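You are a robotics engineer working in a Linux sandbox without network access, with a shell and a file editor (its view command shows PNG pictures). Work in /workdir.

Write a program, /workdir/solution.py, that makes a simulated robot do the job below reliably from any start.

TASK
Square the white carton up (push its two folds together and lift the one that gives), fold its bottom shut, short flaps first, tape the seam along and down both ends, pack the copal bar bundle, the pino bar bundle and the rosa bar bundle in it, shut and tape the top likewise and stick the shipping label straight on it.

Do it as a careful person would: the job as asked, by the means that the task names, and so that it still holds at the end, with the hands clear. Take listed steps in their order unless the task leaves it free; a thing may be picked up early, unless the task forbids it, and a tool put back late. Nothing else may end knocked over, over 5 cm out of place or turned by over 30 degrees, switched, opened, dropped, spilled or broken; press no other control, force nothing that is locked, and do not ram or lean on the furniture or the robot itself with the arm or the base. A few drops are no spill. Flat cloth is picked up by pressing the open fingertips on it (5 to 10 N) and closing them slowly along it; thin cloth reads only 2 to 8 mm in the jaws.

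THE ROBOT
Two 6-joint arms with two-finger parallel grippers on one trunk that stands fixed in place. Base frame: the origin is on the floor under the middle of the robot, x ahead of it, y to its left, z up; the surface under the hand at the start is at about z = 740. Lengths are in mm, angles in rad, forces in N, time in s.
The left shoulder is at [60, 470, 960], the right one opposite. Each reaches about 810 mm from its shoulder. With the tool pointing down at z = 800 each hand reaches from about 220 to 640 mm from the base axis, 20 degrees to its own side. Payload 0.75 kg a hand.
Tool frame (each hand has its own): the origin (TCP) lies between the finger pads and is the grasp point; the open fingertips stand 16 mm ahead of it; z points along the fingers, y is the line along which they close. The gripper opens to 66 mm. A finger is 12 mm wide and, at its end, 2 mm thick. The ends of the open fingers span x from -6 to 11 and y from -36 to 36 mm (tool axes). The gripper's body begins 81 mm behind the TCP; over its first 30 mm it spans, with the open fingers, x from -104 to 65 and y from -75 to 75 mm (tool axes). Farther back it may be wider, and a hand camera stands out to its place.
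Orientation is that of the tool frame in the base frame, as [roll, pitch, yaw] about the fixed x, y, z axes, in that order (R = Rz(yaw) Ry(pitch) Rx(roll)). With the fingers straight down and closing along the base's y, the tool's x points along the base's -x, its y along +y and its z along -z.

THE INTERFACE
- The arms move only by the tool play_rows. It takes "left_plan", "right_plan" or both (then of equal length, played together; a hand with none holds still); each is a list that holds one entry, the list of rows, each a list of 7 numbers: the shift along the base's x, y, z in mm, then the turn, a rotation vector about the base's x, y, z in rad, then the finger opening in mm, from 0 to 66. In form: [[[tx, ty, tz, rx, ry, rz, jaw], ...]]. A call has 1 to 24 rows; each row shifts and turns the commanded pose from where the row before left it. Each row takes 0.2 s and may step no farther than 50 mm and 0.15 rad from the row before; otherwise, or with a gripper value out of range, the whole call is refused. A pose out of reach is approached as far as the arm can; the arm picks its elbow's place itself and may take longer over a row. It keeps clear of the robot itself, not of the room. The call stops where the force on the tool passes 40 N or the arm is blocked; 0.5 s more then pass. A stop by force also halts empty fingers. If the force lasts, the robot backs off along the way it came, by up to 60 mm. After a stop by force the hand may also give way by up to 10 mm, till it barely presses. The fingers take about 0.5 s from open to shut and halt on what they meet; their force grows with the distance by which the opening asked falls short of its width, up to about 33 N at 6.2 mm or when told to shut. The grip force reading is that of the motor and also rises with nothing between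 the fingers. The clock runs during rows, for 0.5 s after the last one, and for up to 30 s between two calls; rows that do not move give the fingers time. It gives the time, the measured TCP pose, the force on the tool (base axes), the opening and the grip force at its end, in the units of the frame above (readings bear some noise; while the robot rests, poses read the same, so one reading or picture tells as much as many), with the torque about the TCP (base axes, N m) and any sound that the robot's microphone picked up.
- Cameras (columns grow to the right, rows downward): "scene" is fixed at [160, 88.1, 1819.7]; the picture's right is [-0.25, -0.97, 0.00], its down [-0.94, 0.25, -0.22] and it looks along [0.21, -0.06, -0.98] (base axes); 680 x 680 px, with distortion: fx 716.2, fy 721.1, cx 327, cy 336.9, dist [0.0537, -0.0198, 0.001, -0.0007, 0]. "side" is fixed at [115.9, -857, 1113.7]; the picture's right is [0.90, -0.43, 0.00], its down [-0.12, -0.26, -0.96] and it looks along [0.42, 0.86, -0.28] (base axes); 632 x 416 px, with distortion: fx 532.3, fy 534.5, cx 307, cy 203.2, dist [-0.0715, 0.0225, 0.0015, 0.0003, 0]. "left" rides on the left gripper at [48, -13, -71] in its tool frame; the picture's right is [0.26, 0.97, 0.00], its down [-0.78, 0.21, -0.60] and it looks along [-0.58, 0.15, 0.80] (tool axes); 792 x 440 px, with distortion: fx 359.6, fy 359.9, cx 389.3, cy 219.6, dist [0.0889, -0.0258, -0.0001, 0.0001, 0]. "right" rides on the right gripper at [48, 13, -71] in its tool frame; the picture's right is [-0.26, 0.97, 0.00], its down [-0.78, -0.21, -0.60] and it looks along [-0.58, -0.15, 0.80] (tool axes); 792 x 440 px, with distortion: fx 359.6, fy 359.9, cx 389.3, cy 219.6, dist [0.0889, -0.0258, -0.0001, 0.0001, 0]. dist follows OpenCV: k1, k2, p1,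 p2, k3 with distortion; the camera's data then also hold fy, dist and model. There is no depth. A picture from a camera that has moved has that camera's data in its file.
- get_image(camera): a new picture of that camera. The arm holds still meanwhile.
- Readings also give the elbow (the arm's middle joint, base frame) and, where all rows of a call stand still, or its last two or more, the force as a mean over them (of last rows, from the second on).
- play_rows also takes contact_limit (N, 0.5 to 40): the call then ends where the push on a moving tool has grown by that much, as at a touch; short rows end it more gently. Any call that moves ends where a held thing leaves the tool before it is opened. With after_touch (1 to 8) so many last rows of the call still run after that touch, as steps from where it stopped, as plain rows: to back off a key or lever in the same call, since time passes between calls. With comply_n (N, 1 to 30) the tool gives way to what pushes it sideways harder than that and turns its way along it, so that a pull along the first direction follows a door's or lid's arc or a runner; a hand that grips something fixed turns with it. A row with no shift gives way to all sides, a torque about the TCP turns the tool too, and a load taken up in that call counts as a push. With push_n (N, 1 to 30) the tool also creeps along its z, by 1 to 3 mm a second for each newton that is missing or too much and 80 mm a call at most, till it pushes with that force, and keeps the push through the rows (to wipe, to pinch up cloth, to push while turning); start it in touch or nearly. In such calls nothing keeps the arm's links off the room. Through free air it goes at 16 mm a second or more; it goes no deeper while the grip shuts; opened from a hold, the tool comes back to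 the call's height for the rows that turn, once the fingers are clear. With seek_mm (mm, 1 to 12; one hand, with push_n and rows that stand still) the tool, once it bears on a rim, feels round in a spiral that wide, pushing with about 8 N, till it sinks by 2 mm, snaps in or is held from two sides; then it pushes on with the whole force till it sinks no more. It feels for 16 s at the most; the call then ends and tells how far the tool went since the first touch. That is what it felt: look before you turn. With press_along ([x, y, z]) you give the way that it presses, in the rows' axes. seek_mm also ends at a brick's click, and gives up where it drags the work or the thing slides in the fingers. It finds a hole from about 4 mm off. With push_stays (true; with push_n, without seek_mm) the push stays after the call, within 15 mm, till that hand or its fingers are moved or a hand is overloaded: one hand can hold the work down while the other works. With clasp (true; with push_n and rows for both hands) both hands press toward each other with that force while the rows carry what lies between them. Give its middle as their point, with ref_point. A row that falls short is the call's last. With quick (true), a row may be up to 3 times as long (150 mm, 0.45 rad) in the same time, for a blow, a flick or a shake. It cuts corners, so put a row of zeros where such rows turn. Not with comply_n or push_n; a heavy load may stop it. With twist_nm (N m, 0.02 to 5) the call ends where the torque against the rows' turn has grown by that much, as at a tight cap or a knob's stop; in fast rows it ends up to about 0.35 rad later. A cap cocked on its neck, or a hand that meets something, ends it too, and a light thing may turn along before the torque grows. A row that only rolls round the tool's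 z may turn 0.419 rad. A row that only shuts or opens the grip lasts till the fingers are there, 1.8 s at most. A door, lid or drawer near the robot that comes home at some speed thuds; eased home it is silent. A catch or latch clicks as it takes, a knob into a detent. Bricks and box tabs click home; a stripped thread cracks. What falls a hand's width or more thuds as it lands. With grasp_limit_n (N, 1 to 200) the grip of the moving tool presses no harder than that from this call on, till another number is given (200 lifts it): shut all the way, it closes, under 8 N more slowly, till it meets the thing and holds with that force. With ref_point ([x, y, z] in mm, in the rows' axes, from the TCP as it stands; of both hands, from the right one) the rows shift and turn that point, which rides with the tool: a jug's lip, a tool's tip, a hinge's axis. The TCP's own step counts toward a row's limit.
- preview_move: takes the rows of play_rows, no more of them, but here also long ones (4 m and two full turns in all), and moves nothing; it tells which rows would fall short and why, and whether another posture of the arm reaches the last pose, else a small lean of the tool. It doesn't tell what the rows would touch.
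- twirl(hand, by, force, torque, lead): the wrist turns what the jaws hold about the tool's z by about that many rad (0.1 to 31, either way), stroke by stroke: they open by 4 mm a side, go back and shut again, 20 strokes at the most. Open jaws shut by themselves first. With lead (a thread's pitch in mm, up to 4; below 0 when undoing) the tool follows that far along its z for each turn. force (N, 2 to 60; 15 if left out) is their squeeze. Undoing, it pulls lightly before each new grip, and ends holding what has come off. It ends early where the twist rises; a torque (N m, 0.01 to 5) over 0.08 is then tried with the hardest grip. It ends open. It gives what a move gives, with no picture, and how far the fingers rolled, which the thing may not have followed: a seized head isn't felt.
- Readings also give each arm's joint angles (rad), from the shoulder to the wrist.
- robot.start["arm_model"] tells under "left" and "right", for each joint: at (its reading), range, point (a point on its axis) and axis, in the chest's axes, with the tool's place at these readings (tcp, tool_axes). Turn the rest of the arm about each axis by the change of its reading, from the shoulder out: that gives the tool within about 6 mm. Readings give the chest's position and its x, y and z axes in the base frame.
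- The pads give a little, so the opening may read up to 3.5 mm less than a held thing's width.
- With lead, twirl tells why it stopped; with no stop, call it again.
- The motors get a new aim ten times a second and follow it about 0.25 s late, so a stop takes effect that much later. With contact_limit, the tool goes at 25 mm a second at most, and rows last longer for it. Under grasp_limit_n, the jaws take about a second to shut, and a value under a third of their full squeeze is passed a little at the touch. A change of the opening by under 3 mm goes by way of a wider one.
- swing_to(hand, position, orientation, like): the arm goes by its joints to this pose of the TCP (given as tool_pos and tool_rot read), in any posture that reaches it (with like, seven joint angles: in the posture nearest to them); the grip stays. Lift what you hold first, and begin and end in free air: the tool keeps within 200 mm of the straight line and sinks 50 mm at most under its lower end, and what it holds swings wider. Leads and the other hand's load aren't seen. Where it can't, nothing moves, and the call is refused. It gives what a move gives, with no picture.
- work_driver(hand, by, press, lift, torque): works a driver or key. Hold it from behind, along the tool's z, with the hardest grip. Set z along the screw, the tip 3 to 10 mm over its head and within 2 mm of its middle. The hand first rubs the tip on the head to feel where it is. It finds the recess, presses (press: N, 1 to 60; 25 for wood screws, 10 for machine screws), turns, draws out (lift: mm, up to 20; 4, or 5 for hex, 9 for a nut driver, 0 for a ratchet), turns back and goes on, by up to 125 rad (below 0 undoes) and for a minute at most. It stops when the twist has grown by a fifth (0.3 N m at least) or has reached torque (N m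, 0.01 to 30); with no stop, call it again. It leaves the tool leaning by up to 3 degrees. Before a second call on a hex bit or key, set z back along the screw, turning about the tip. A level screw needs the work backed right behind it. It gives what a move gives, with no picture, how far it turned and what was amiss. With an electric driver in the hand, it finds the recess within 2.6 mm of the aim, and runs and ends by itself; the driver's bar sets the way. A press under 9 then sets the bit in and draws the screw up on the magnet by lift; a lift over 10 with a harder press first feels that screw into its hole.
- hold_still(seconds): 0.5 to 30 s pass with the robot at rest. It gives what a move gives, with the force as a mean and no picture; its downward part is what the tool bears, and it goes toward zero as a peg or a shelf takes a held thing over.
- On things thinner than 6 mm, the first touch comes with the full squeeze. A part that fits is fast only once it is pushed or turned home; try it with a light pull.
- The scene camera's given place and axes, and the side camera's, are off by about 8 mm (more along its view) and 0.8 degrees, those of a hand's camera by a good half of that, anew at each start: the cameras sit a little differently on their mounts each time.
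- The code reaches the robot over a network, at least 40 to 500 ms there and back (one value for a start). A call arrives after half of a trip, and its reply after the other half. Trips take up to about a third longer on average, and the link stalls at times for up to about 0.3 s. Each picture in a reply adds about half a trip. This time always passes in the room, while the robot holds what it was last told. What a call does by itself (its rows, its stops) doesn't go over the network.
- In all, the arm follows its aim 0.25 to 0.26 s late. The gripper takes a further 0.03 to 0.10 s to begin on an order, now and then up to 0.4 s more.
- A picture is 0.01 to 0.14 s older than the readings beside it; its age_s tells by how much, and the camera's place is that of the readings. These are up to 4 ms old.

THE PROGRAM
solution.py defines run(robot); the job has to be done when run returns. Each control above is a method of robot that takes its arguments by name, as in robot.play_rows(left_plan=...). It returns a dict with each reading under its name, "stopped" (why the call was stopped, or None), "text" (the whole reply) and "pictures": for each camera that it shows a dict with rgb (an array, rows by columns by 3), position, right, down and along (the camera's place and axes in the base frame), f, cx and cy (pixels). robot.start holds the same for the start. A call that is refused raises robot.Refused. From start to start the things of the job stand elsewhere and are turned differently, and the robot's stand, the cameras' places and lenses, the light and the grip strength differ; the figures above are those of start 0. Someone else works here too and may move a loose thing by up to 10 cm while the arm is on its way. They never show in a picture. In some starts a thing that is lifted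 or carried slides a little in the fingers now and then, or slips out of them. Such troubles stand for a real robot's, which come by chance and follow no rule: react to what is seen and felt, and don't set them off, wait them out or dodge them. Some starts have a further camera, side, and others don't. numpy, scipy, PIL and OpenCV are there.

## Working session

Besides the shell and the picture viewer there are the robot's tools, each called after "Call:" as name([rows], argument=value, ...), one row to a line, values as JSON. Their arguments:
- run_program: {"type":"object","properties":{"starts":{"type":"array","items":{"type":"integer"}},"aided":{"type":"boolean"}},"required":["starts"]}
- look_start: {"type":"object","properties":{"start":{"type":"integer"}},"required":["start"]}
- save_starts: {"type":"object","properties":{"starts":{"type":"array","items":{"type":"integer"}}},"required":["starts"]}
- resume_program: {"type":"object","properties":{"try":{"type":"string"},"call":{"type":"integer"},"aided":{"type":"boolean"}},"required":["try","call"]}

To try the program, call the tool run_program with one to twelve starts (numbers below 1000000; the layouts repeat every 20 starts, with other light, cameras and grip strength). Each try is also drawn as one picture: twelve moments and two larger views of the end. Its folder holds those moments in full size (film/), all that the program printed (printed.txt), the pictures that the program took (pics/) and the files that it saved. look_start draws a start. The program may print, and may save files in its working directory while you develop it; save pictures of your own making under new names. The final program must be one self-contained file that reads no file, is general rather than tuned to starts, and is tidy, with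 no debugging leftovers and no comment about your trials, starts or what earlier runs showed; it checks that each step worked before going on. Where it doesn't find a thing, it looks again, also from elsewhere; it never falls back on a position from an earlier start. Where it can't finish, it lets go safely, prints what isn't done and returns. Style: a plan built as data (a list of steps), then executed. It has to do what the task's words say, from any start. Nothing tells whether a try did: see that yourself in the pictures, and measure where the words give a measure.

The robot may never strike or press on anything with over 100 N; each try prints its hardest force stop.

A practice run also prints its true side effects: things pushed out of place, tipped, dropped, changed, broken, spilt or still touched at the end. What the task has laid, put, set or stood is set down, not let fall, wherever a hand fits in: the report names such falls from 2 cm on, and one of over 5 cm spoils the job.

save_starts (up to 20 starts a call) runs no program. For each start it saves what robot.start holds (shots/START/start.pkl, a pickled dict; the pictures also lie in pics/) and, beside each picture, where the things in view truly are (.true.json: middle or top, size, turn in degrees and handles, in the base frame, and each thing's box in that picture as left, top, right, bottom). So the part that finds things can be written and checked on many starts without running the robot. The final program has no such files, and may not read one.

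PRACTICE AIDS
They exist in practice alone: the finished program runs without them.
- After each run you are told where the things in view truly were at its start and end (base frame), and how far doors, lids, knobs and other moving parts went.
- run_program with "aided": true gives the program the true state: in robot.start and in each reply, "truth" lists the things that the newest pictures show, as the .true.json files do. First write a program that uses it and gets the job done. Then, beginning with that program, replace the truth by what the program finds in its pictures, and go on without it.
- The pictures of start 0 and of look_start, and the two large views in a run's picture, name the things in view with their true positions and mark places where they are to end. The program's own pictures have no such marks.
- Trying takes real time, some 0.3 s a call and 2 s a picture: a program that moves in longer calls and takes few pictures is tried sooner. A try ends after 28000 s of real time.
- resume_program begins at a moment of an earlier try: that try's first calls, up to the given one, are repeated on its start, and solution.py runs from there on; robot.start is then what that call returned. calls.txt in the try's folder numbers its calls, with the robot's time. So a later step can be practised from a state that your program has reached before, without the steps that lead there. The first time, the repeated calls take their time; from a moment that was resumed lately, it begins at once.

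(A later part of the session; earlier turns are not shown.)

Call:
run_program(starts=[130,131,132,133,134,135,136,137,138,139,140,141])

```text
start 130: the program ran to its end; ended at 559 s after 196 calls; force stops 0; side effects: none; picture: runs/086_start130/film.png
truly, at the start (base frame, mm): white carton middle [293.0, -84.0, 742.0], turned -73.0 degrees; copal bar bundle middle [321.0, 84.0, 753.0], turned -96.0 degrees; white carton inside top [253.0, -96.0, 808.0], turned -73.0 degrees; pino bar bundle middle [318.0, 175.0, 753.0], turned -91.0 degrees; rosa bar bundle middle [381.0, 285.0, 753.0], turned -94.0 degrees; shipping label middle [500.0, 154.0, 815.0], turned -76.0 degrees; white carton left top flap middle [355.0, -23.0, 748.0], turned to 0.0 degrees (shut 90.0, open 0.0); white carton front top flap middle [371.0, -60.0, 742.0], turned to 0.0 degrees (shut 90.0, open 0.0); white carton left wall middle [281.0, -45.0, 748.0], turned to 2.0 degrees (shut 90.0, open 0.0); white carton back top flap middle [408.0, -184.0, 750.0], turned to 0.0 degrees (shut 90.0, open 0.0); white carton back wall middle [330.0, -208.0, 750.0], turned to 178.0 degrees (shut 90.0, open 0.0); white carton left bottom flap middle [207.0, -68.0, 748.0], turned to 0.0 degrees (shut 90.0, open 0.0); white carton front bottom flap middle [215.0, -107.0, 742.0], turned to 0.0 degrees (shut 90.0, open 0.0); white carton right top flap middle [416.0, -224.0, 744.0], turned to -0.0 degrees (shut 90.0, open 0.0); white carton back bottom flap middle [253.0, -231.0, 750.0], turned to 0.0 degrees (shut 90.0, open 0.0); leaflet middle [614.0, -179.0, 873.0], turned -89.0 degrees
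truly, at the end (base frame, mm): white carton middle [374.0, -142.0, 854.0], turned 136.0 degrees; copal bar bundle middle [322.0, 364.0, 753.0], turned -91.0 degrees; white carton inside top [328.0, -190.0, 896.0], turned 136.0 degrees; pino bar bundle middle [318.0, 175.0, 753.0], turned -91.0 degrees; rosa bar bundle middle [381.0, 285.0, 753.0], turned -94.0 degrees; shipping label middle [500.0, 154.0, 815.0], turned -76.0 degrees; white carton right bottom flap middle [248.0, -114.0, 931.0], turned to 1.4 degrees (shut 90.0, open 0.0); white carton back bottom flap middle [276.0, -233.0, 935.0], turned to 0.0 degrees (shut 90.0, open 0.0); white carton front bottom flap middle [374.0, -142.0, 935.0], turned to -0.8 degrees (shut 90.0, open 0.0); white carton right wall middle [248.0, -113.0, 854.0], turned to 86.4 degrees (shut 90.0, open 0.0); white carton back wall middle [276.0, -233.0, 854.0], turned to 93.6 degrees (shut 90.0, open 0.0); white carton left bottom flap middle [402.0, -262.0, 931.0], turned to -1.2 degrees (shut 90.0, open 0.0); white carton left wall middle [402.0, -261.0, 854.0], turned to 86.4 degrees (shut 90.0, open 0.0); white carton right top flap middle [248.0, -113.0, 777.0], turned to 0.1 degrees (shut 90.0, open 0.0); white carton back top flap middle [276.0, -233.0, 773.0], turned to -0.3 degrees (shut 90.0, open 0.0); white carton front top flap middle [373.0, -142.0, 773.0], turned to 1.1 degrees (shut 90.0, open 0.0)
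truly, parts that move: white carton left top flap turns from 90 (shut) to 0 (open) degrees: 0 at the start, 0 to 0.2 on the way, 0.2 at the end; white carton front top flap turns from 90 (shut) to 0 (open) degrees: 0 at the start, 0 to 1.1 on the way, 1.1 at the end; white carton left wall turns from 90 (shut) to 0 (open) degrees: 2 at the start, 2 to 135 on the way, 86.4 at the end; white carton back top flap turns from 90 (shut) to 0 (open) degrees: 0 at the start, -0.3 to 0 on the way, -0.3 at the end; white carton back wall turns from 90 (shut) to 0 (open) degrees: 178 at the start, 45 to 178 on the way, 93.6 at the end; white carton left bottom flap turns from 90 (shut) to 0 (open) degrees: 0 at the start, -1.2 to 0 on the way, -1.2 at the end; white carton front bottom flap turns from 90 (shut) to 0 (open) degrees: 0 at the start, -0.8 to 0.1 on the way, -0.8 at the end; white carton right top flap turns from 90 (shut) to 0 (open) degrees: -0 at the start, -0 to 0.1 on the way, 0.1 at the end
Could not place the carton to shut its bottom: there is no room to carry the carton by its short flaps.
Could not place the carton to shut its bottom: there is no room to carry the carton by its short flaps.
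Could not place the carton to shut its bottom: there is no room to carry the carton by its short flaps.
Could not place the carton to shut its bottom: there is no room to carry the carton by its short flaps.
Could not place the carton to shut its bottom: there is no room to carry the carton by its short flaps.
Could not place the carton to shut its bottom: there is no room to carry the carton by its short flaps.
Not done: place the carton to shut its bottom; fold the short bottom flaps; fold the long bottom flaps; take the tape gun for the bottom; tape the bottom; lay the tape gun back after the bottom; check the tape on the bottom; place the carton to turn it over; turn the carton over; place the carton to pack it; spread the long top flaps; pack the copal bundle; pack the pino bundle; part the packed bundles; pack the rosa bundle; have the tape gun ready for the top; place the carton to shut its top; fold the short top flaps; fold the long top flaps; take the tape gun for the top; tape the top; lay the tape gun back after the top; check the tape on the top; place the carton to label it; stick the label on.

start 131: the program ran to its end; ended at 1104 s after 598 calls; force stops 0; side effects: none; picture: runs/086_start131/film.png
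truly, at the start (base frame, mm): white carton middle [455.0, -188.0, 742.0], turned -84.0 degrees; copal bar bundle middle [458.0, 188.0, 753.0], turned 104.0 degrees; white carton inside top [413.0, -192.0, 808.0], turned -84.0 degrees; pino bar bundle middle [346.0, -4.0, 753.0], turned -91.0 degrees; rosa bar bundle middle [353.0, 75.0, 753.0], turned -87.0 degrees; shipping label middle [514.0, 32.0, 815.0], turned -95.0 degrees; white carton left bottom flap middle [374.0, -156.0, 748.0], turned to 0.0 degrees (shut 90.0, open 0.0); white carton front bottom flap middle [374.0, -196.0, 742.0], turned to 0.0 degrees (shut 90.0, open 0.0); white carton left wall middle [451.0, -148.0, 748.0], turned to 2.0 degrees (shut 90.0, open 0.0); white carton back bottom flap middle [388.0, -325.0, 750.0], turned to 0.0 degrees (shut 90.0, open 0.0); white carton back wall middle [469.0, -317.0, 750.0], turned to 178.0 degrees (shut 90.0, open 0.0); white carton right bottom flap middle [396.0, -365.0, 744.0], turned to -0.0 degrees (shut 90.0, open 0.0); white carton left top flap middle [528.0, -139.0, 748.0], turned to 0.0 degrees (shut 90.0, open 0.0); label feeder middle [552.0, 29.0, 777.0], turned -95.0 degrees; white carton front top flap middle [536.0, -179.0, 742.0], turned to 0.0 degrees (shut 90.0, open 0.0); white carton back top flap middle [550.0, -308.0, 750.0], turned to 0.0 degrees (shut 90.0, open 0.0)
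truly, at the end (base frame, mm): white carton middle [307.0, -187.0, 790.0], turned 131.0 degrees; pino bar bundle middle [386.0, -103.0, 760.0], turned -139.0 degrees; shipping label middle [332.0, -153.0, 840.0], turned -138.0 degrees; red tape gun middle [418.0, -508.0, 769.0], turned 7.0 degrees; clear sliding lid middle [365.0, 618.0, 749.0], turned -90.0 degrees; canela bar bundle middle [535.0, 613.0, 757.0], turned 0.0 degrees; white carton left top flap middle [403.0, -196.0, 834.0], turned to 89.9 degrees (shut 90.0, open 0.0); white carton front top flap middle [332.0, -165.0, 838.0], turned to 90.3 degrees (shut 90.0, open 0.0); white carton left wall middle [426.0, -220.0, 790.0], turned to 87.1 degrees (shut 90.0, open 0.0); white carton back top flap middle [378.0, -115.0, 838.0], turned to 90.2 degrees (shut 90.0, open 0.0)
truly, parts that move: white carton left bottom flap turns from 90 (shut) to 0 (open) degrees: 0 at the start, -0.1 to 146.9 on the way, 89.6 at the end; white carton front bottom flap turns from 90 (shut) to 0 (open) degrees: 0 at the start, -1.4 to 90.4 on the way, 90 at the end; white carton left wall turns from 90 (shut) to 0 (open) degrees: 2 at the start, 2 to 135 on the way, 87.1 at the end; white carton back bottom flap turns from 90 (shut) to 0 (open) degrees: 0 at the start, -0.2 to 90.4 on the way, 90 at the end; white carton back wall turns from 90 (shut) to 0 (open) degrees: 178 at the start, 45 to 178 on the way, 92.9 at the end; white carton right bottom flap turns from 90 (shut) to 0 (open) degrees: -0 at the start, -1 to 152.6 on the way, 89.7 at the end; white carton left top flap turns from 90 (shut) to 0 (open) degrees: 0 at the start, 0 to 147 on the way, 89.9 at the end; white carton front top flap turns from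 90 (shut) to 0 (open) degrees: 0 at the start, -84.8 to 90.4 on the way, 90.3 at the end
Could not square the carton: the fold does not give.
Could not square the carton: the finger slips over the fold.
Could not pack the rosa bundle: the rosa bundle is not in the hand.
Could not pack the rosa bundle: there is no room to move the hands.
The carton is packed, taped and labelled.

start 132: the program ran to its end; ended at 982 s after 512 calls; force stops 0; side effects: none; picture: runs/086_start132/film.png
truly, at the start (base frame, mm): white carton middle [446.0, -233.0, 742.0], turned -80.0 degrees; copal bar bundle middle [343.0, -68.0, 753.0], turned -93.0 degrees; white carton inside top [405.0, -241.0, 808.0], turned -80.0 degrees; pino bar bundle middle [360.0, 3.0, 753.0], turned -99.0 degrees; rosa bar bundle middle [330.0, 161.0, 753.0], turned 55.0 degrees; shipping label middle [516.0, -31.0, 815.0], turned -79.0 degrees; white carton left bottom flap middle [363.0, -207.0, 748.0], turned to 0.0 degrees (shut 90.0, open 0.0); white carton front bottom flap middle [366.0, -248.0, 742.0], turned to 0.0 degrees (shut 90.0, open 0.0); white carton left wall middle [439.0, -194.0, 748.0], turned to 2.0 degrees (shut 90.0, open 0.0); label feeder middle [553.0, -24.0, 777.0], turned -79.0 degrees; white carton back bottom flap middle [389.0, -375.0, 750.0], turned to 0.0 degrees (shut 90.0, open 0.0); white carton back wall middle [469.0, -361.0, 750.0], turned to 178.0 degrees (shut 90.0, open 0.0); white carton left top flap middle [515.0, -180.0, 748.0], turned to 0.0 degrees (shut 90.0, open 0.0); white carton front top flap middle [526.0, -219.0, 742.0], turned to 0.0 degrees (shut 90.0, open 0.0); white carton back top flap middle [549.0,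 -347.0, 750.0], turned to 0.0 degrees (shut 90.0, open 0.0); leaflet middle [730.0, -334.0, 873.0], turned -89.0 degrees
truly, at the end (base frame, mm): white carton middle [305.0, -200.0, 790.0], turned 131.0 degrees; pino bar bundle middle [386.0, -118.0, 760.0], turned -139.0 degrees; shipping label middle [337.0, -166.0, 840.0], turned -132.0 degrees; clear sliding lid middle [365.0, 568.0, 749.0], turned -90.0 degrees; red tape gun middle [463.0, -646.0, 769.0], turned 5.0 degrees; white carton left top flap middle [401.0, -210.0, 834.0], turned to 90.0 degrees (shut 90.0, open 0.0); white carton front top flap middle [330.0, -178.0, 838.0], turned to 90.3 degrees (shut 90.0, open 0.0); white carton left wall middle [424.0, -234.0, 790.0], turned to 87.6 degrees (shut 90.0, open 0.0); white carton back top flap middle [378.0, -130.0, 838.0], turned to 90.2 degrees (shut 90.0, open 0.0)
truly, parts that move: white carton left bottom flap turns from 90 (shut) to 0 (open) degrees: 0 at the start, -1.4 to 147.1 on the way, 89.7 at the end; white carton front bottom flap turns from 90 (shut) to 0 (open) degrees: 0 at the start, -1.7 to 90.4 on the way, 90 at the end; white carton left wall turns from 90 (shut) to 0 (open) degrees: 2 at the start, 2 to 135 on the way, 87.6 at the end; white carton back bottom flap turns from 90 (shut) to 0 (open) degrees: 0 at the start, -0.4 to 90.4 on the way, 90 at the end; white carton back wall turns from 90 (shut) to 0 (open) degrees: 178 at the start, 45 to 178 on the way, 92.4 at the end; white carton left top flap turns from 90 (shut) to 0 (open) degrees: 0 at the start, 0 to 146.9 on the way, 90 at the end; white carton front top flap turns from 90 (shut) to 0 (open) degrees: 0 at the start, -78 to 90.4 on the way, 90.3 at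 the end; white carton back top flap turns from 90 (shut) to 0 (open) degrees: 0 at the start, -79.4 to 90.4 on the way, 90.2 at the end
The carton is packed, taped and labelled.

start 133: the program ran to its end; ended at 1144 s after 554 calls; force stops 0; side effects: none; picture: runs/086_start133/film.png
truly, at the start (base frame, mm): white carton middle [449.0, -223.0, 742.0], turned -85.0 degrees; copal bar bundle middle [340.0, -18.0, 753.0], turned -82.0 degrees; white carton inside top [407.0, -227.0, 808.0], turned -85.0 degrees; pino bar bundle middle [363.0, 47.0, 753.0], turned -90.0 degrees; rosa bar bundle middle [366.0, 208.0, 753.0], turned -165.0 degrees; shipping label middle [510.0, 9.0, 815.0], turned -88.0 degrees; white carton back bottom flap middle [380.0, -360.0, 750.0], turned to 0.0 degrees (shut 90.0, open 0.0); white carton back wall middle [461.0, -353.0, 750.0], turned to 178.0 degrees (shut 90.0, open 0.0); white carton front bottom flap middle [368.0, -231.0, 742.0], turned to 0.0 degrees (shut 90.0, open 0.0); white carton left bottom flap middle [368.0, -191.0, 748.0], turned to 0.0 degrees (shut 90.0, open 0.0); white carton left wall middle [445.0, -183.0, 748.0], turned to 2.0 degrees (shut 90.0, open 0.0); white carton right bottom flap middle [388.0, -400.0, 744.0], turned to -0.0 degrees (shut 90.0, open 0.0); white carton right wall middle [465.0, -393.0, 744.0], turned to 2.0 degrees (shut 90.0, open 0.0); white carton back top flap middle [542.0, -345.0, 750.0], turned to 0.0 degrees (shut 90.0, open 0.0); white carton front top flap middle [530.0, -216.0, 742.0], turned to 0.0 degrees (shut 90.0, open 0.0); white carton left top flap middle [522.0, -176.0, 748.0], turned to 0.0 degrees (shut 90.0, open 0.0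)
truly, at the end (base frame, mm): white carton middle [305.0, -192.0, 790.0], turned 132.0 degrees; pino bar bundle middle [389.0, -114.0, 760.0], turned -138.0 degrees; shipping label middle [332.0, -162.0, 840.0], turned -137.0 degrees; clear sliding lid middle [365.0, 618.0, 749.0], turned -90.0 degrees; red tape gun middle [525.0, -565.0, 769.0], turned 13.0 degrees; white carton left top flap middle [404.0, -202.0, 834.0], turned to 90.0 degrees (shut 90.0, open 0.0); canela bar bundle middle [535.0, 613.0, 757.0], turned 0.0 degrees; white carton front top flap middle [329.0, -170.0, 838.0], turned to 90.3 degrees (shut 90.0, open 0.0); white carton left wall middle [426.0, -227.0, 790.0], turned to 90.0 degrees (shut 90.0, open 0.0); white carton back top flap middle [379.0, -125.0, 838.0], turned to 90.2 degrees (shut 90.0, open 0.0)
truly, parts that move: white carton back bottom flap turns from 90 (shut) to 0 (open) degrees: 0 at the start, -0.1 to 90.4 on the way, 90 at the end; white carton back wall turns from 90 (shut) to 0 (open) degrees: 178 at the start, 45 to 178 on the way, 90 at the end; white carton front bottom flap turns from 90 (shut) to 0 (open) degrees: 0 at the start, 0 to 90.4 on the way, 90 at the end; white carton left bottom flap turns from 90 (shut) to 0 (open) degrees: 0 at the start, -0.5 to 146.7 on the way, 89.6 at the end; white carton left wall turns from 90 (shut) to 0 (open) degrees: 2 at the start, 2 to 135 on the way, 90 at the end; white carton right bottom flap turns from 90 (shut) to 0 (open) degrees: -0 at the start, -1.2 to 152.4 on the way, 89.7 at the end; white carton right wall turns from 90 (shut) to 0 (open) degrees: 2 at the start, 2 to 135 on the way, 90 at the end; white carton back top flap turns from 90 (shut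) to 0 (open) degrees: 0 at the start, -59.6 to 90.4 on the way, 90.2 at the end
Could not lay the pino bundle aside: the pino bundle is not in the hand.
Could not place the flat carton: the carton does not stay where it is put.
The carton is packed, taped and labelled.

start 134: the program ran to its end; ended at 1276 s after 545 calls; force stops 0; side effects: none; picture: runs/086_start134/film.png
truly, at the start (base frame, mm): white carton middle [423.0, -187.0, 742.0], turned -127.0 degrees; copal bar bundle middle [304.0, -9.0, 753.0], turned -86.0 degrees; white carton inside top [389.0, -162.0, 808.0], turned -127.0 degrees; pino bar bundle middle [387.0, 62.0, 753.0], turned -93.0 degrees; rosa bar bundle middle [384.0, 184.0, 753.0], turned 39.0 degrees; shipping label middle [532.0, 54.0, 815.0], turned -94.0 degrees; label feeder middle [570.0, 51.0, 777.0], turned -94.0 degrees; white carton back wall middle [345.0, -292.0, 750.0], turned to 178.0 degrees (shut 90.0, open 0.0); white carton back bottom flap middle [280.0, -243.0, 750.0], turned to 0.0 degrees (shut 90.0, open 0.0); white carton front bottom flap middle [357.0, -139.0, 742.0], turned to 0.0 degrees (shut 90.0, open 0.0); white carton left wall middle [447.0, -155.0, 748.0], turned to 2.0 degrees (shut 90.0, open 0.0); white carton left bottom flap middle [384.0, -109.0, 748.0], turned to 0.0 degrees (shut 90.0, open 0.0); white carton right wall middle [321.0, -324.0, 744.0], turned to 2.0 degrees (shut 90.0, open 0.0); white carton back top flap middle [411.0, -340.0, 750.0], turned to 0.0 degrees (shut 90.0, open 0.0); white carton right bottom flap middle [259.0, -278.0, 744.0], turned to -0.0 degrees (shut 90.0, open 0.0); white carton front top flap middle [488.0, -236.0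, 742.0], turned to 0.0 degrees (shut 90.0, open 0.0)
truly, at the end (base frame, mm): white carton middle [292.0, -189.0, 790.0], turned 133.0 degrees; pino bar bundle middle [372.0, -106.0, 760.0], turned -137.0 degrees; shipping label middle [315.0, -163.0, 840.0], turned -137.0 degrees; red tape gun middle [393.0, -512.0, 769.0], turned 16.0 degrees; clear sliding lid middle [315.0, 618.0, 749.0], turned -90.0 degrees; canela bar bundle middle [485.0, 613.0, 757.0], turned 0.0 degrees; white carton left top flap middle [388.0, -196.0, 834.0], turned to 89.9 degrees (shut 90.0, open 0.0); white carton left wall middle [412.0, -219.0, 790.0], turned to 87.1 degrees (shut 90.0, open 0.0); white carton front top flap middle [317.0, -166.0, 838.0], turned to 90.3 degrees (shut 90.0, open 0.0); white carton back top flap middle [362.0, -116.0, 838.0], turned to 90.2 degrees (shut 90.0, open 0.0)
truly, parts that move: white carton back wall turns from 90 (shut) to 0 (open) degrees: 178 at the start, 45 to 178 on the way, 92.9 at the end; white carton back bottom flap turns from 90 (shut) to 0 (open) degrees: 0 at the start, -0.1 to 90.4 on the way, 90 at the end; white carton front bottom flap turns from 90 (shut) to 0 (open) degrees: 0 at the start, -1.1 to 90.4 on the way, 90 at the end; white carton left wall turns from 90 (shut) to 0 (open) degrees: 2 at the start, 2 to 135 on the way, 87.1 at the end; white carton left bottom flap turns from 90 (shut) to 0 (open) degrees: 0 at the start, -1.3 to 146.9 on the way, 89.6 at the end; white carton right wall turns from 90 (shut) to 0 (open) degrees: 2 at the start, 2 to 135 on the way, 87.1 at the end; white carton back top flap turns from 90 (shut) to 0 (open) degrees: 0 at the start, -76.2 to 90.4 on the way, 90.2 at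 the end; white carton right bottom flap turns from 90 (shut) to 0 (open) degrees: -0 at the start, -1 to 152.1 on the way, 89.7 at the end
The carton is packed, taped and labelled.

start 135: the program ran to its end; ended at 1192 s after 521 calls; force stops 0; side effects: none; picture: runs/086_start135/film.png
truly, at the start (base frame, mm): copal bar bundle middle [371.0, 21.0, 753.0], turned -90.0 degrees; white carton inside top [280.0, -138.0, 808.0], turned -102.0 degrees; pino bar bundle middle [362.0, 102.0, 753.0], turned -85.0 degrees; rosa bar bundle middle [344.0, 240.0, 753.0], turned 149.0 degrees; shipping label middle [531.0, 178.0, 815.0], turned -116.0 degrees; white carton left wall middle [330.0, -108.0, 748.0], turned to 2.0 degrees (shut 90.0, open 0.0); white carton left top flap middle [405.0, -124.0, 748.0], turned to 0.0 degrees (shut 90.0, open 0.0); white carton left bottom flap middle [254.0, -92.0, 748.0], turned to 0.0 degrees (shut 90.0, open 0.0); white carton front top flap middle [401.0, -164.0, 742.0], turned to 0.0 degrees (shut 90.0, open 0.0); white carton front bottom flap middle [242.0, -130.0, 742.0], turned to 0.0 degrees (shut 90.0, open 0.0); label feeder middle [565.0, 162.0, 777.0], turned -116.0 degrees; white carton back wall middle [295.0, -274.0, 750.0], turned to 178.0 degrees (shut 90.0, open 0.0); white carton back top flap middle [374.0, -291.0, 750.0], turned to 0.0 degrees (shut 90.0, open 0.0); white carton back bottom flap middle [215.0, -258.0, 750.0], turned to 0.0 degrees (shut 90.0, open 0.0); white carton right wall middle [286.0, -314.0, 744.0], turned to 2.0 degrees (shut 90.0, open 0.0); white carton right top flap middle [362.0, -329.0, 744.0], turned to -0.0 degrees (shut 90.0, open 0.0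)
truly, at the end (base frame, mm): white carton middle [303.0, -194.0, 790.0], turned 133.0 degrees; pino bar bundle middle [380.0, -109.0, 760.0], turned -138.0 degrees; shipping label middle [329.0, -166.0, 840.0], turned -137.0 degrees; clear sliding lid middle [365.0, 668.0, 749.0], turned -90.0 degrees; red tape gun middle [508.0, -514.0, 769.0], turned 13.0 degrees; white carton left top flap middle [398.0, -201.0, 834.0], turned to 89.9 degrees (shut 90.0, open 0.0); white carton front top flap middle [327.0, -171.0, 838.0], turned to 90.3 degrees (shut 90.0, open 0.0); white carton left wall middle [422.0, -225.0, 790.0], turned to 87.1 degrees (shut 90.0, open 0.0); canela bar bundle middle [535.0, 663.0, 757.0], turned 0.0 degrees; white carton back top flap middle [372.0, -121.0, 838.0], turned to 90.2 degrees (shut 90.0, open 0.0)
truly, parts that move: white carton left wall turns from 90 (shut) to 0 (open) degrees: 2 at the start, 2 to 135 on the way, 87.1 at the end; white carton left top flap turns from 90 (shut) to 0 (open) degrees: 0 at the start, 0 to 147.3 on the way, 89.9 at the end; white carton left bottom flap turns from 90 (shut) to 0 (open) degrees: 0 at the start, 0 to 146.8 on the way, 89.6 at the end; white carton front top flap turns from 90 (shut) to 0 (open) degrees: 0 at the start, -78.7 to 90.4 on the way, 90.3 at the end; white carton front bottom flap turns from 90 (shut) to 0 (open) degrees: 0 at the start, -0.2 to 90.4 on the way, 90 at the end; white carton back wall turns from 90 (shut) to 0 (open) degrees: 178 at the start, 45 to 178 on the way, 92.9 at the end; white carton back top flap turns from 90 (shut) to 0 (open) degrees: 0 at the start, -79.3 to 90.4 on the way, 90.2 at the end; white carton back bottom flap turns from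 90 (shut) to 0 (open) degrees: 0 at the start, -0.1 to 90.4 on the way, 90 at the end
The carton is packed, taped and labelled.

start 136: the program ran to its end; ended at 1278 s after 604 calls; force stops 0; side effects: none; picture: runs/086_start136/film.png
truly, at the start (base frame, mm): white carton middle [384.0, -191.0, 742.0], turned -100.0 degrees; copal bar bundle middle [384.0, -14.0, 753.0], turned -85.0 degrees; white carton inside top [343.0, -183.0, 808.0], turned -100.0 degrees; pino bar bundle middle [347.0, 69.0, 753.0], turned -98.0 degrees; rosa bar bundle middle [360.0, 159.0, 753.0], turned -73.0 degrees; shipping label middle [544.0, 97.0, 815.0], turned -106.0 degrees; white carton left wall middle [391.0, -151.0, 748.0], turned to 2.0 degrees (shut 90.0, open 0.0); white carton back wall middle [360.0, -318.0, 750.0], turned to 178.0 degrees (shut 90.0, open 0.0); white carton front bottom flap middle [304.0, -176.0, 742.0], turned to 0.0 degrees (shut 90.0, open 0.0); white carton left bottom flap middle [315.0, -137.0, 748.0], turned to 0.0 degrees (shut 90.0, open 0.0); white carton back bottom flap middle [280.0, -304.0, 750.0], turned to 0.0 degrees (shut 90.0, open 0.0); white carton front top flap middle [464.0, -205.0, 742.0], turned to 0.0 degrees (shut 90.0, open 0.0); white carton left top flap middle [467.0, -165.0, 748.0], turned to 0.0 degrees (shut 90.0, open 0.0); white carton back top flap middle [440.0, -333.0, 750.0], turned to 0.0 degrees (shut 90.0, open 0.0); white carton right bottom flap middle [277.0, -344.0, 744.0], turned to -0.0 degrees (shut 90.0, open 0.0); label feeder middle [581.0, 86.0, 777.0], turned -106.0 degrees
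truly, at the end (base frame, mm): white carton middle [279.0, -234.0, 790.0], turned 128.0 degrees; pino bar bundle middle [362.0, -155.0, 760.0], turned -142.0 degrees; shipping label middle [306.0, -207.0, 840.0], turned -141.0 degrees; red tape gun middle [425.0, -546.0, 769.0], turned 10.0 degrees; white carton left top flap middle [374.0, -249.0, 834.0], turned to 89.9 degrees (shut 90.0, open 0.0); white carton left wall middle [396.0, -274.0, 790.0], turned to 87.1 degrees (shut 90.0, open 0.0); white carton front top flap middle [305.0, -213.0, 838.0], turned to 90.3 degrees (shut 90.0, open 0.0); white carton back top flap middle [353.0, -167.0, 838.0], turned to 90.3 degrees (shut 90.0, open 0.0); white carton right top flap middle [284.0, -131.0, 834.0], turned to 91.1 degrees (shut 90.0, open 0.0); white carton back wall middle [379.0, -146.0, 790.0], turned to 92.9 degrees (shut 90.0, open 0.0)
truly, parts that move: white carton left wall turns from 90 (shut) to 0 (open) degrees: 2 at the start, 2 to 135 on the way, 87.1 at the end; white carton back wall turns from 90 (shut) to 0 (open) degrees: 178 at the start, 45 to 178 on the way, 92.9 at the end; white carton front bottom flap turns from 90 (shut) to 0 (open) degrees: 0 at the start, -1.8 to 90.4 on the way, 90 at the end; white carton left bottom flap turns from 90 (shut) to 0 (open) degrees: 0 at the start, 0 to 146.1 on the way, 89.6 at the end; white carton back bottom flap turns from 90 (shut) to 0 (open) degrees: 0 at the start, -1.3 to 90.4 on the way, 90 at the end; white carton front top flap turns from 90 (shut) to 0 (open) degrees: 0 at the start, -62 to 90.4 on the way, 90.3 at the end; white carton left top flap turns from 90 (shut) to 0 (open) degrees: 0 at the start, 0 to 146.7 on the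 way, 89.9 at the end; white carton back top flap turns from 90 (shut) to 0 (open) degrees: 0 at the start, -64 to 90.4 on the way, 90.3 at the end
Could not pack the copal bundle: a move was cut short (stopped in row 9 (left hand): the held thing left the tool; the commanded pose is now the measured one).
Could not pack the rosa bundle: the rosa bundle is not in the hand.
Could not lay the tape gun back after the top: a move was cut short (stopped in row 23 (right hand): the held thing left the tool; the commanded pose is now the measured one).
The carton is packed, taped and labelled.

start 137: the program ran to its end; ended at 965 s after 455 calls; force stops 0; side effects: none; picture: runs/086_start137/film.png
truly, at the start (base frame, mm): white carton middle [350.0, -34.0, 742.0], turned -86.0 degrees; copal bar bundle middle [479.0, 112.0, 753.0], turned -94.0 degrees; white carton inside top [308.0, -37.0, 808.0], turned -86.0 degrees; pino bar bundle middle [376.0, 180.0, 753.0], turned -95.0 degrees; rosa bar bundle middle [376.0, 319.0, 753.0], turned -74.0 degrees; shipping label middle [549.0, 239.0, 815.0], turned -108.0 degrees; white carton back wall middle [359.0, -163.0, 750.0], turned to 178.0 degrees (shut 90.0, open 0.0); white carton left wall middle [348.0, 6.0, 748.0], turned to 2.0 degrees (shut 90.0, open 0.0); white carton back bottom flap middle [277.0, -169.0, 750.0], turned to 0.0 degrees (shut 90.0, open 0.0); white carton front bottom flap middle [269.0, -39.0, 742.0], turned to 0.0 degrees (shut 90.0, open 0.0); white carton back top flap middle [440.0, -158.0, 750.0], turned to 0.0 degrees (shut 90.0, open 0.0); white carton left bottom flap middle [270.0, 1.0, 748.0], turned to 0.0 degrees (shut 90.0, open 0.0); white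 carton front top flap middle [431.0, -28.0, 742.0], turned to 0.0 degrees (shut 90.0, open 0.0); white carton left top flap middle [425.0, 11.0, 748.0], turned to 0.0 degrees (shut 90.0, open 0.0); label feeder middle [585.0, 228.0, 777.0], turned -108.0 degrees; leaflet middle [714.0, -82.0, 873.0], turned -92.0 degrees
truly, at the end (base frame, mm): white carton middle [310.0, -205.0, 790.0], turned 140.0 degrees; pino bar bundle middle [379.0, -113.0, 760.0], turned -130.0 degrees; shipping label middle [332.0, -175.0, 840.0], turned -130.0 degrees; red tape gun middle [492.0, -389.0, 769.0], turned -4.0 degrees; white carton left top flap middle [408.0, -200.0, 834.0], turned to 90.0 degrees (shut 90.0, open 0.0); white carton front top flap middle [332.0, -179.0, 838.0], turned to 90.3 degrees (shut 90.0, open 0.0); white carton left wall middle [434.0, -221.0, 790.0], turned to 88.8 degrees (shut 90.0, open 0.0); white carton back top flap middle [373.0, -126.0, 838.0], turned to 90.2 degrees (shut 90.0, open 0.0)
truly, parts that move: white carton back wall turns from 90 (shut) to 0 (open) degrees: 178 at the start, 45 to 178 on the way, 91.2 at the end; white carton left wall turns from 90 (shut) to 0 (open) degrees: 2 at the start, 2 to 135 on the way, 88.8 at the end; white carton back bottom flap turns from 90 (shut) to 0 (open) degrees: 0 at the start, -0.2 to 90.5 on the way, 90 at the end; white carton front bottom flap turns from 90 (shut) to 0 (open) degrees: 0 at the start, -0.8 to 90.4 on the way, 90 at the end; white carton back top flap turns from 90 (shut) to 0 (open) degrees: 0 at the start, -62.8 to 90.4 on the way, 90.2 at the end; white carton left bottom flap turns from 90 (shut) to 0 (open) degrees: 0 at the start, -1.1 to 146.1 on the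 way, 89.6 at the end; white carton front top flap turns from 90 (shut) to 0 (open) degrees: 0 at the start, -60.7 to 90.4 on the way, 90.3 at the end; white carton left top flap turns from 90 (shut) to 0 (open) degrees: 0 at the start, 0 to 146.7 on the way, 90 at the end
The carton is packed, taped and labelled.

start 138: the program ran to its end; ended at 731 s after 388 calls; force stops 0; side effects: none; picture: runs/086_start138/film.png
truly, at the start (base frame, mm): white carton middle [342.0, -158.0, 742.0], turned -108.0 degrees; copal bar bundle middle [462.0, 18.0, 753.0], turned -92.0 degrees; white carton inside top [302.0, -145.0, 808.0], turned -108.0 degrees; pino bar bundle middle [336.0, 107.0, 753.0], turned -76.0 degrees; rosa bar bundle middle [352.0, 254.0, 753.0], turned 155.0 degrees; shipping label middle [513.0, 184.0, 815.0], turned -94.0 degrees; white carton left wall middle [354.0, -120.0, 748.0], turned to 2.0 degrees (shut 90.0, open 0.0); white carton left bottom flap middle [280.0, -96.0, 748.0], turned to 0.0 degrees (shut 90.0, open 0.0); white carton front bottom flap middle [264.0, -133.0, 742.0], turned to 0.0 degrees (shut 90.0, open 0.0); white carton left top flap middle [428.0, -144.0, 748.0], turned to 0.0 degrees (shut 90.0, open 0.0); white carton front top flap middle [419.0, -183.0, 742.0], turned to 0.0 degrees (shut 90.0, open 0.0); white carton back wall middle [302.0, -282.0, 750.0], turned to 178.0 degrees (shut 90.0, open 0.0); white carton back bottom flap middle [224.0, -257.0, 750.0], turned to 0.0 degrees (shut 90.0, open 0.0); white carton back top flap middle [379.0, -307.0, 750.0], turned to 0.0 degrees (shut 90.0, open 0.0); label feeder middle [551.0, 181.0, 777.0], turned -94.0 degrees; leaflet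 middle [670.0, -174.0, 873.0], turned -90.0 degrees
truly, at the end (base frame, mm): white carton middle [385.0, -120.0, 854.0], turned 138.0 degrees; copal bar bundle middle [362.0, 379.0, 757.0], turned 92.0 degrees; white carton inside top [340.0, -169.0, 896.0], turned 138.0 degrees; pino bar bundle middle [502.0, 292.0, 753.0], turned -65.0 degrees; rosa bar bundle middle [352.0, 254.0, 753.0], turned 155.0 degrees; shipping label middle [513.0, 184.0, 815.0], turned -94.0 degrees; white carton back bottom flap middle [308.0, -195.0, 922.0], turned to 53.2 degrees (shut 90.0, open 0.0); white carton right bottom flap middle [282.0, -119.0, 897.0], turned to 92.0 degrees (shut 90.0, open 0.0); white carton right wall middle [259.0, -95.0, 854.0], turned to 87.3 degrees (shut 90.0, open 0.0); white carton front bottom flap middle [367.0, -140.0, 922.0], turned to 53.1 degrees (shut 90.0, open 0.0); white carton back wall middle [291.0, -215.0, 854.0], turned to 92.7 degrees (shut 90.0, open 0.0); white carton left bottom flap middle [393.0, -216.0, 899.0], turned to 88.5 degrees (shut 90.0, open 0.0); white carton right top flap middle [259.0, -95.0, 777.0], turned to 0.1 degrees (shut 90.0, open 0.0); white carton left wall middle [417.0, -239.0, 854.0], turned to 87.3 degrees (shut 90.0, open 0.0); white carton back top flap middle [291.0, -214.0, 773.0], turned to 1.5 degrees (shut 90.0, open 0.0); white carton front top flap middle [385.0, -120.0, 773.0], turned to -0.2 degrees (shut 90.0, open 0.0)
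truly, parts that move: white carton left wall turns from 90 (shut) to 0 (open) degrees: 2 at the start, 2 to 135 on the way, 87.3 at the end; white carton left bottom flap turns from 90 (shut) to 0 (open) degrees: 0 at the start, -0.1 to 146.7 on the way, 88.5 at the end; white carton front bottom flap turns from 90 (shut) to 0 (open) degrees: 0 at the start, 0 to 90.3 on the way, 53.1 at the end; white carton left top flap turns from 90 (shut) to 0 (open) degrees: 0 at the start, 0 to 0 on the way, -0 at the end; white carton front top flap turns from 90 (shut) to 0 (open) degrees: 0 at the start, -0.2 to 1.5 on the way, -0.2 at the end; white carton back wall turns from 90 (shut) to 0 (open) degrees: 178 at the start, 45 to 178 on the way, 92.7 at the end; white carton back bottom flap turns from 90 (shut) to 0 (open) degrees: 0 at the start, -1.2 to 90.4 on the way, 53.2 at the end; white carton back top flap turns from 90 (shut) to 0 (open) degrees: 0 at the start, -0.9 to 1.5 on the way, 1.5 at the end
Could not lay the copal bundle aside: a move was cut short (stopped in row 9 (left hand): the held thing left the tool; the commanded pose is now the measured one).
Could not tape the bottom: a move was cut short (stopped in row 14 (right hand): the held thing left the tool; the commanded pose is now the measured one).
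Could not have the tape gun ready for the bottom: there is no room to pick the fallen tape gun up.
Could not have the tape gun ready for the bottom: the gun is not to be seen.
Could not have the tape gun ready for the bottom: the gun is not to be seen.
Could not have the tape gun ready for the bottom: the gun is not to be seen.
Could not have the tape gun ready for the bottom: the gun is not to be seen.
Could not have the tape gun ready for the bottom: the gun is not to be seen.
Not done: have the tape gun ready for the bottom; place the carton to shut its bottom; fold the short bottom flaps; fold the long bottom flaps; take the tape gun for the bottom; tape the bottom; lay the tape gun back after the bottom; check the tape on the bottom; place the carton to turn it over; turn the carton over; place the carton to pack it; spread the long top flaps; pack the copal bundle; pack the pino bundle; part the packed bundles; pack the rosa bundle; have the tape gun ready for the top; place the carton to shut its top; fold the short top flaps; fold the long top flaps; take the tape gun for the top; tape the top; lay the tape gun back after the top; check the tape on the top; place the carton to label it; stick the label on.

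start 139: the program ran to its end; ended at 1396 s after 659 calls; force stops 0; side effects: none; picture: runs/086_start139/film.png
truly, at the start (base frame, mm): white carton middle [356.0, -160.0, 742.0], turned -124.0 degrees; copal bar bundle middle [288.0, 9.0, 753.0], turned -80.0 degrees; white carton inside top [321.0, -137.0, 808.0], turned -124.0 degrees; pino bar bundle middle [332.0, 84.0, 753.0], turned -93.0 degrees; rosa bar bundle middle [302.0, 226.0, 753.0], turned 26.0 degrees; shipping label middle [489.0, 104.0, 815.0], turned -75.0 degrees; white carton left bottom flap middle [314.0, -84.0, 748.0], turned to 0.0 degrees (shut 90.0, open 0.0); white carton left wall middle [378.0, -126.0, 748.0], turned to 2.0 degrees (shut 90.0, open 0.0); white carton front bottom flap middle [288.0, -115.0, 742.0], turned to 0.0 degrees (shut 90.0, open 0.0); white carton left top flap middle [443.0, -169.0, 748.0], turned to 0.0 degrees (shut 90.0, open 0.0); white carton back bottom flap middle [217.0, -223.0, 750.0], turned to 0.0 degrees (shut 90.0, open 0.0); white carton back wall middle [284.0, -268.0, 750.0], turned to 178.0 degrees (shut 90.0, open 0.0); white carton front top flap middle [424.0, -205.0, 742.0], turned to 0.0 degrees (shut 90.0, open 0.0); white carton back top flap middle [352.0, -313.0, 750.0], turned to 0.0 degrees (shut 90.0, open 0.0); white carton right wall middle [262.0, -302.0, 744.0], turned to 2.0 degrees (shut 90.0, open 0.0); white carton right top flap middle [327.0, -344.0, 744.0], turned to -0.0 degrees (shut 90.0, open 0.0)
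truly, at the end (base frame, mm): white carton middle [276.0, -232.0, 790.0], turned 128.0 degrees; shipping label middle [300.0, -207.0, 840.0], turned -141.0 degrees; white carton left top flap middle [371.0, -247.0, 834.0], turned to 89.9 degrees (shut 90.0, open 0.0); clear sliding lid middle [315.0, 668.0, 749.0], turned -90.0 degrees; red tape gun middle [514.0, -508.0, 769.0], turned 3.0 degrees; white carton left wall middle [393.0, -272.0, 790.0], turned to 87.1 degrees (shut 90.0, open 0.0); white carton front top flap middle [302.0, -212.0, 838.0], turned to 90.2 degrees (shut 90.0, open 0.0); canela bar bundle middle [485.0, 663.0, 757.0], turned 0.0 degrees; white carton back top flap middle [351.0, -165.0, 838.0], turned to 90.3 degrees (shut 90.0, open 0.0); white carton front bottom flap middle [302.0, -212.0, 742.0], turned to 90.0 degrees (shut 90.0, open 0.0); white carton right top flap middle [282.0, -130.0, 833.0], turned to 91.6 degrees (shut 90.0, open 0.0)
truly, parts that move: white carton left bottom flap turns from 90 (shut) to 0 (open) degrees: 0 at the start, -1.4 to 146.1 on the way, 89.6 at the end; white carton left wall turns from 90 (shut) to 0 (open) degrees: 2 at the start, 2 to 135 on the way, 87.1 at the end; white carton front bottom flap turns from 90 (shut) to 0 (open) degrees: 0 at the start, -0.9 to 90.4 on the way, 90 at the end; white carton left top flap turns from 90 (shut) to 0 (open) degrees: 0 at the start, 0 to 146.3 on the way, 89.9 at the end; white carton back bottom flap turns from 90 (shut) to 0 (open) degrees: 0 at the start, -0.6 to 90.4 on the way, 90 at the end; white carton back wall turns from 90 (shut) to 0 (open) degrees: 178 at the start, 45 to 178 on the way, 92.9 at the end; white carton front top flap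 turns from 90 (shut) to 0 (open) degrees: 0 at the start, -74.1 to 90.4 on the way, 90.2 at the end; white carton back top flap turns from 90 (shut) to 0 (open) degrees: 0 at the start, -72.5 to 90.4 on the way, 90.3 at the end
Could not lay the pino bundle aside: the pino bundle has moved.
Could not take the tape gun for the bottom: a move was cut short (stopped in row 15 (right hand): the held thing left the tool; the commanded pose is now the measured one).
Could not have the tape gun ready for the bottom: a move was cut short (stopped in row 24 (right hand): the held thing left the tool; the commanded pose is now the measured one).
The carton is packed, taped and labelled.

start 140: the program ran to its end; ended at 909 s after 492 calls; force stops 0; side effects: none; picture: runs/086_start140/film.png
truly, at the start (base frame, mm): white carton middle [482.0, -105.0, 742.0], turned -108.0 degrees; copal bar bundle middle [363.0, 85.0, 753.0], turned -87.0 degrees; white carton inside top [442.0, -92.0, 808.0], turned -108.0 degrees; pino bar bundle middle [363.0, 147.0, 753.0], turned -90.0 degrees; rosa bar bundle middle [348.0, 311.0, 753.0], turned 173.0 degrees; shipping label middle [501.0, 129.0, 815.0], turned -88.0 degrees; label feeder middle [539.0, 131.0, 777.0], turned -88.0 degrees; white carton left bottom flap middle [421.0, -42.0, 748.0], turned to 0.0 degrees (shut 90.0, open 0.0); white carton front bottom flap middle [405.0, -79.0, 742.0], turned to 0.0 degrees (shut 90.0, open 0.0); white carton back bottom flap middle [364.0, -203.0, 750.0], turned to 0.0 degrees (shut 90.0, open 0.0); white carton right bottom flap middle [355.0, -242.0, 744.0], turned to -0.0 degrees (shut 90.0, open 0.0); white carton left wall middle [495.0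, -67.0, 748.0], turned to 2.0 degrees (shut 90.0, open 0.0); white carton back wall middle [441.0, -228.0, 750.0], turned to 178.0 degrees (shut 90.0, open 0.0); white carton left top flap middle [568.0, -91.0, 748.0], turned to 0.0 degrees (shut 90.0, open 0.0); white carton front top flap middle [559.0, -130.0, 742.0], turned to 0.0 degrees (shut 90.0, open 0.0); white carton back top flap middle [519.0, -254.0, 750.0], turned to 0.0 degrees (shut 90.0, open 0.0)
truly, at the end (base frame, mm): white carton middle [296.0, -193.0, 790.0], turned 135.0 degrees; pino bar bundle middle [378.0, -114.0, 760.0], turned -135.0 degrees; shipping label middle [320.0, -165.0, 840.0], turned -135.0 degrees; red tape gun middle [419.0, -433.0, 769.0], turned 16.0 degrees; clear sliding lid middle [365.0, 718.0, 749.0], turned -90.0 degrees; white carton left top flap middle [397.0, -199.0, 834.0], turned to 89.9 degrees (shut 90.0, open 0.0); white carton front top flap middle [320.0, -170.0, 838.0], turned to 90.3 degrees (shut 90.0, open 0.0); white carton left wall middle [419.0, -223.0, 790.0], turned to 90.9 degrees (shut 90.0, open 0.0); canela bar bundle middle [535.0, 713.0, 757.0], turned 0.0 degrees; white carton back top flap middle [369.0, -124.0, 838.0], turned to 90.2 degrees (shut 90.0, open 0.0)
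truly, parts that move: white carton left bottom flap turns from 90 (shut) to 0 (open) degrees: 0 at the start, -1 to 147.1 on the way, 89.6 at the end; white carton front bottom flap turns from 90 (shut) to 0 (open) degrees: 0 at the start, 0 to 90.4 on the way, 90 at the end; white carton back bottom flap turns from 90 (shut) to 0 (open) degrees: 0 at the start, -0.3 to 90.4 on the way, 90 at the end; white carton right bottom flap turns from 90 (shut) to 0 (open) degrees: -0 at the start, -1.1 to 152.4 on the way, 89.7 at the end; white carton left wall turns from 90 (shut) to 0 (open) degrees: 2 at the start, 2 to 135 on the way, 90.9 at the end; white carton back wall turns from 90 (shut) to 0 (open) degrees: 178 at the start, 45 to 178 on the way, 89.1 at the end; white carton left top flap turns from 90 (shut) to 0 (open) degrees: 0 at the start, 0 to 146.5 on the way, 89.9 at the end; white carton front top flap turns from 90 (shut) to 0 (open) degrees: 0 at the start, -80.3 to 90.4 on the way, 90.3 at the end
Could not pack the rosa bundle: a move was cut short (stopped in row 9 (left hand): the held thing left the tool; the commanded pose is now the measured one).
The carton is packed, taped and labelled.

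start 141: the program ran to its end; ended at 922 s after 451 calls; force stops 0; side effects: none; picture: runs/086_start141/film.png
truly, at the start (base frame, mm): white carton middle [391.0, -100.0, 742.0], turned -114.0 degrees; copal bar bundle middle [405.0, 73.0, 753.0], turned -89.0 degrees; white carton inside top [352.0, -83.0, 808.0], turned -114.0 degrees; pino bar bundle middle [351.0, 158.0, 753.0], turned -96.0 degrees; rosa bar bundle middle [362.0, 300.0, 753.0], turned 138.0 degrees; shipping label middle [544.0, 186.0, 815.0], turned -104.0 degrees; white carton left bottom flap middle [336.0, -32.0, 748.0], turned to 0.0 degrees (shut 90.0, open 0.0); white carton left wall middle [407.0, -64.0, 748.0], turned to 2.0 degrees (shut 90.0, open 0.0); label feeder middle [581.0, 177.0, 777.0], turned -104.0 degrees; white carton front bottom flap middle [316.0, -67.0, 742.0], turned to 0.0 degrees (shut 90.0, open 0.0); white carton left top flap middle [478.0, -95.0, 748.0], turned to 0.0 degrees (shut 90.0, open 0.0); white carton back bottom flap middle [264.0, -186.0, 750.0], turned to 0.0 degrees (shut 90.0, open 0.0); white carton front top flap middle [465.0, -133.0, 742.0], turned to 0.0 degrees (shut 90.0, open 0.0); white carton back wall middle [338.0, -219.0, 750.0], turned to 178.0 degrees (shut 90.0, open 0.0); white carton right bottom flap middle [251.0, -225.0, 744.0], turned to -0.0 degrees (shut 90.0, open 0.0); white carton back top flap middle [412.0, -252.0, 750.0], turned to 0.0 degrees (shut 90.0, open 0.0)
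truly, at the end (base frame, mm): white carton middle [281.0, -219.0, 790.0], turned 128.0 degrees; pino bar bundle middle [366.0, -143.0, 760.0], turned -142.0 degrees; shipping label middle [312.0, -196.0, 840.0], turned -142.0 degrees; red tape gun middle [431.0, -468.0, 769.0], turned -13.0 degrees; white carton left top flap middle [377.0, -236.0, 834.0], turned to 90.0 degrees (shut 90.0, open 0.0); white carton left wall middle [398.0, -261.0, 790.0], turned to 88.2 degrees (shut 90.0, open 0.0); white carton front top flap middle [307.0, -199.0, 838.0], turned to 90.3 degrees (shut 90.0, open 0.0); clear sliding lid middle [365.0, 718.0, 749.0], turned -90.0 degrees; white carton back top flap middle [358.0, -155.0, 838.0], turned to 90.2 degrees (shut 90.0, open 0.0); canela bar bundle middle [535.0, 713.0, 757.0], turned 0.0 degrees; white carton right top flap middle [288.0, -118.0, 833.0], turned to 91.6 degrees (shut 90.0, open 0.0)
truly, parts that move: white carton left bottom flap turns from 90 (shut) to 0 (open) degrees: 0 at the start, -0.2 to 146.2 on the way, 89.7 at the end; white carton left wall turns from 90 (shut) to 0 (open) degrees: 2 at the start, 2 to 135 on the way, 88.2 at the end; white carton front bottom flap turns from 90 (shut) to 0 (open) degrees: 0 at the start, -1.5 to 90.4 on the way, 90 at the end; white carton left top flap turns from 90 (shut) to 0 (open) degrees: 0 at the start, 0 to 146.8 on the way, 90 at the end; white carton back bottom flap turns from 90 (shut) to 0 (open) degrees: 0 at the start, -0.2 to 90.4 on the way, 90 at the end; white carton front top flap turns from 90 (shut) to 0 (open) degrees: 0 at the start, -60.5 to 90.4 on the way, 90.3 at the end; white carton back wall turns from 90 (shut) to 0 (open)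 degrees: 178 at the start, 45 to 178 on the way, 91.8 at the end; white carton right bottom flap turns from 90 (shut) to 0 (open) degrees: -0 at the start, -1.2 to 153.3 on the way, 89.7 at the end
The carton is packed, taped and labelled.
```

View /workdir/runs/086_start138/film.png

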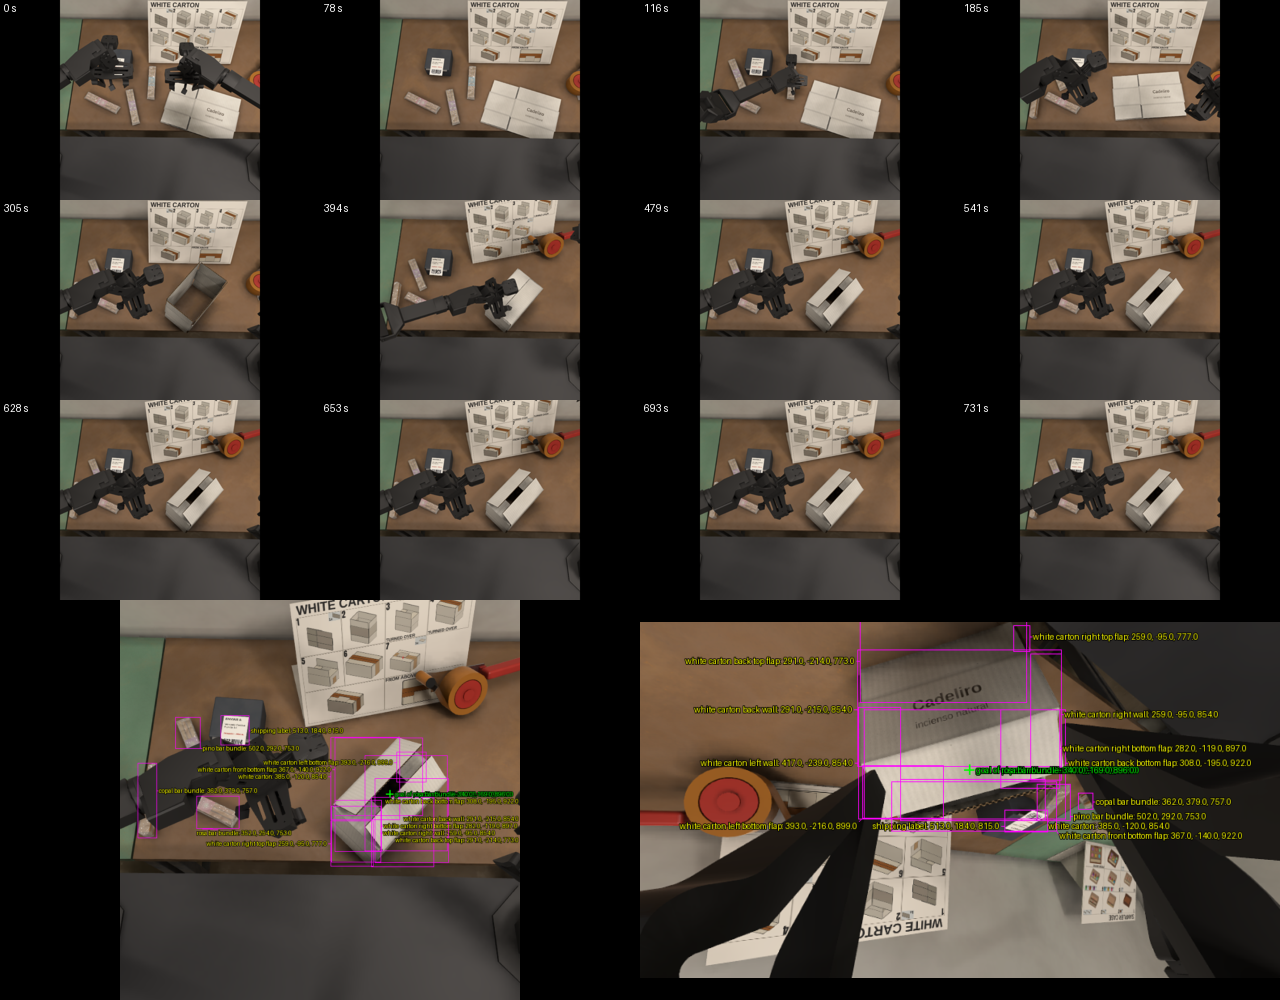

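```bash
cd /workdir; ls runs/086_start138/pics | grep png | awk -F_ '$1>200' | tr '\n' ' ' | sed 's/.png//g'
```

```text
201_left 202_right 207_scene 208_side 209_left 210_right 219_scene 220_side 221_left 222_right 231_scene 232_side 233_left 234_right 244_scene 245_side 246_right 250_scene 251_side 252_right 268_scene 269_side 270_left 271_right 274_scene 275_side 276_right 279_scene 280_side 281_right 285_scene 286_side 287_right 294_scene 295_side 296_left 297_right 300_scene 301_side 302_right 305_scene 306_side 307_right 310_scene 311_side 312_right 318_scene 319_side 320_left 321_right 324_scene 325_side 326_right 329_scene 330_side 331_right 334_scene 335_side 336_right 342_scene 343_side 344_left 345_right 348_scene 349_side 350_right 353_scene 354_side 355_right 358_scene 359_side 360_right 366_scene 367_side 368_left 369_right 372_scene 373_side 374_right 377_scene 378_side 379_right 382_scene 383_side 384_right 390_scene 391_side 392_left 393_right 396_scene 397_side 398_right 401_scene 402_side 403_right 406_scene 407_side 408_right 414_scene 415_side 416_left 417_right 
```

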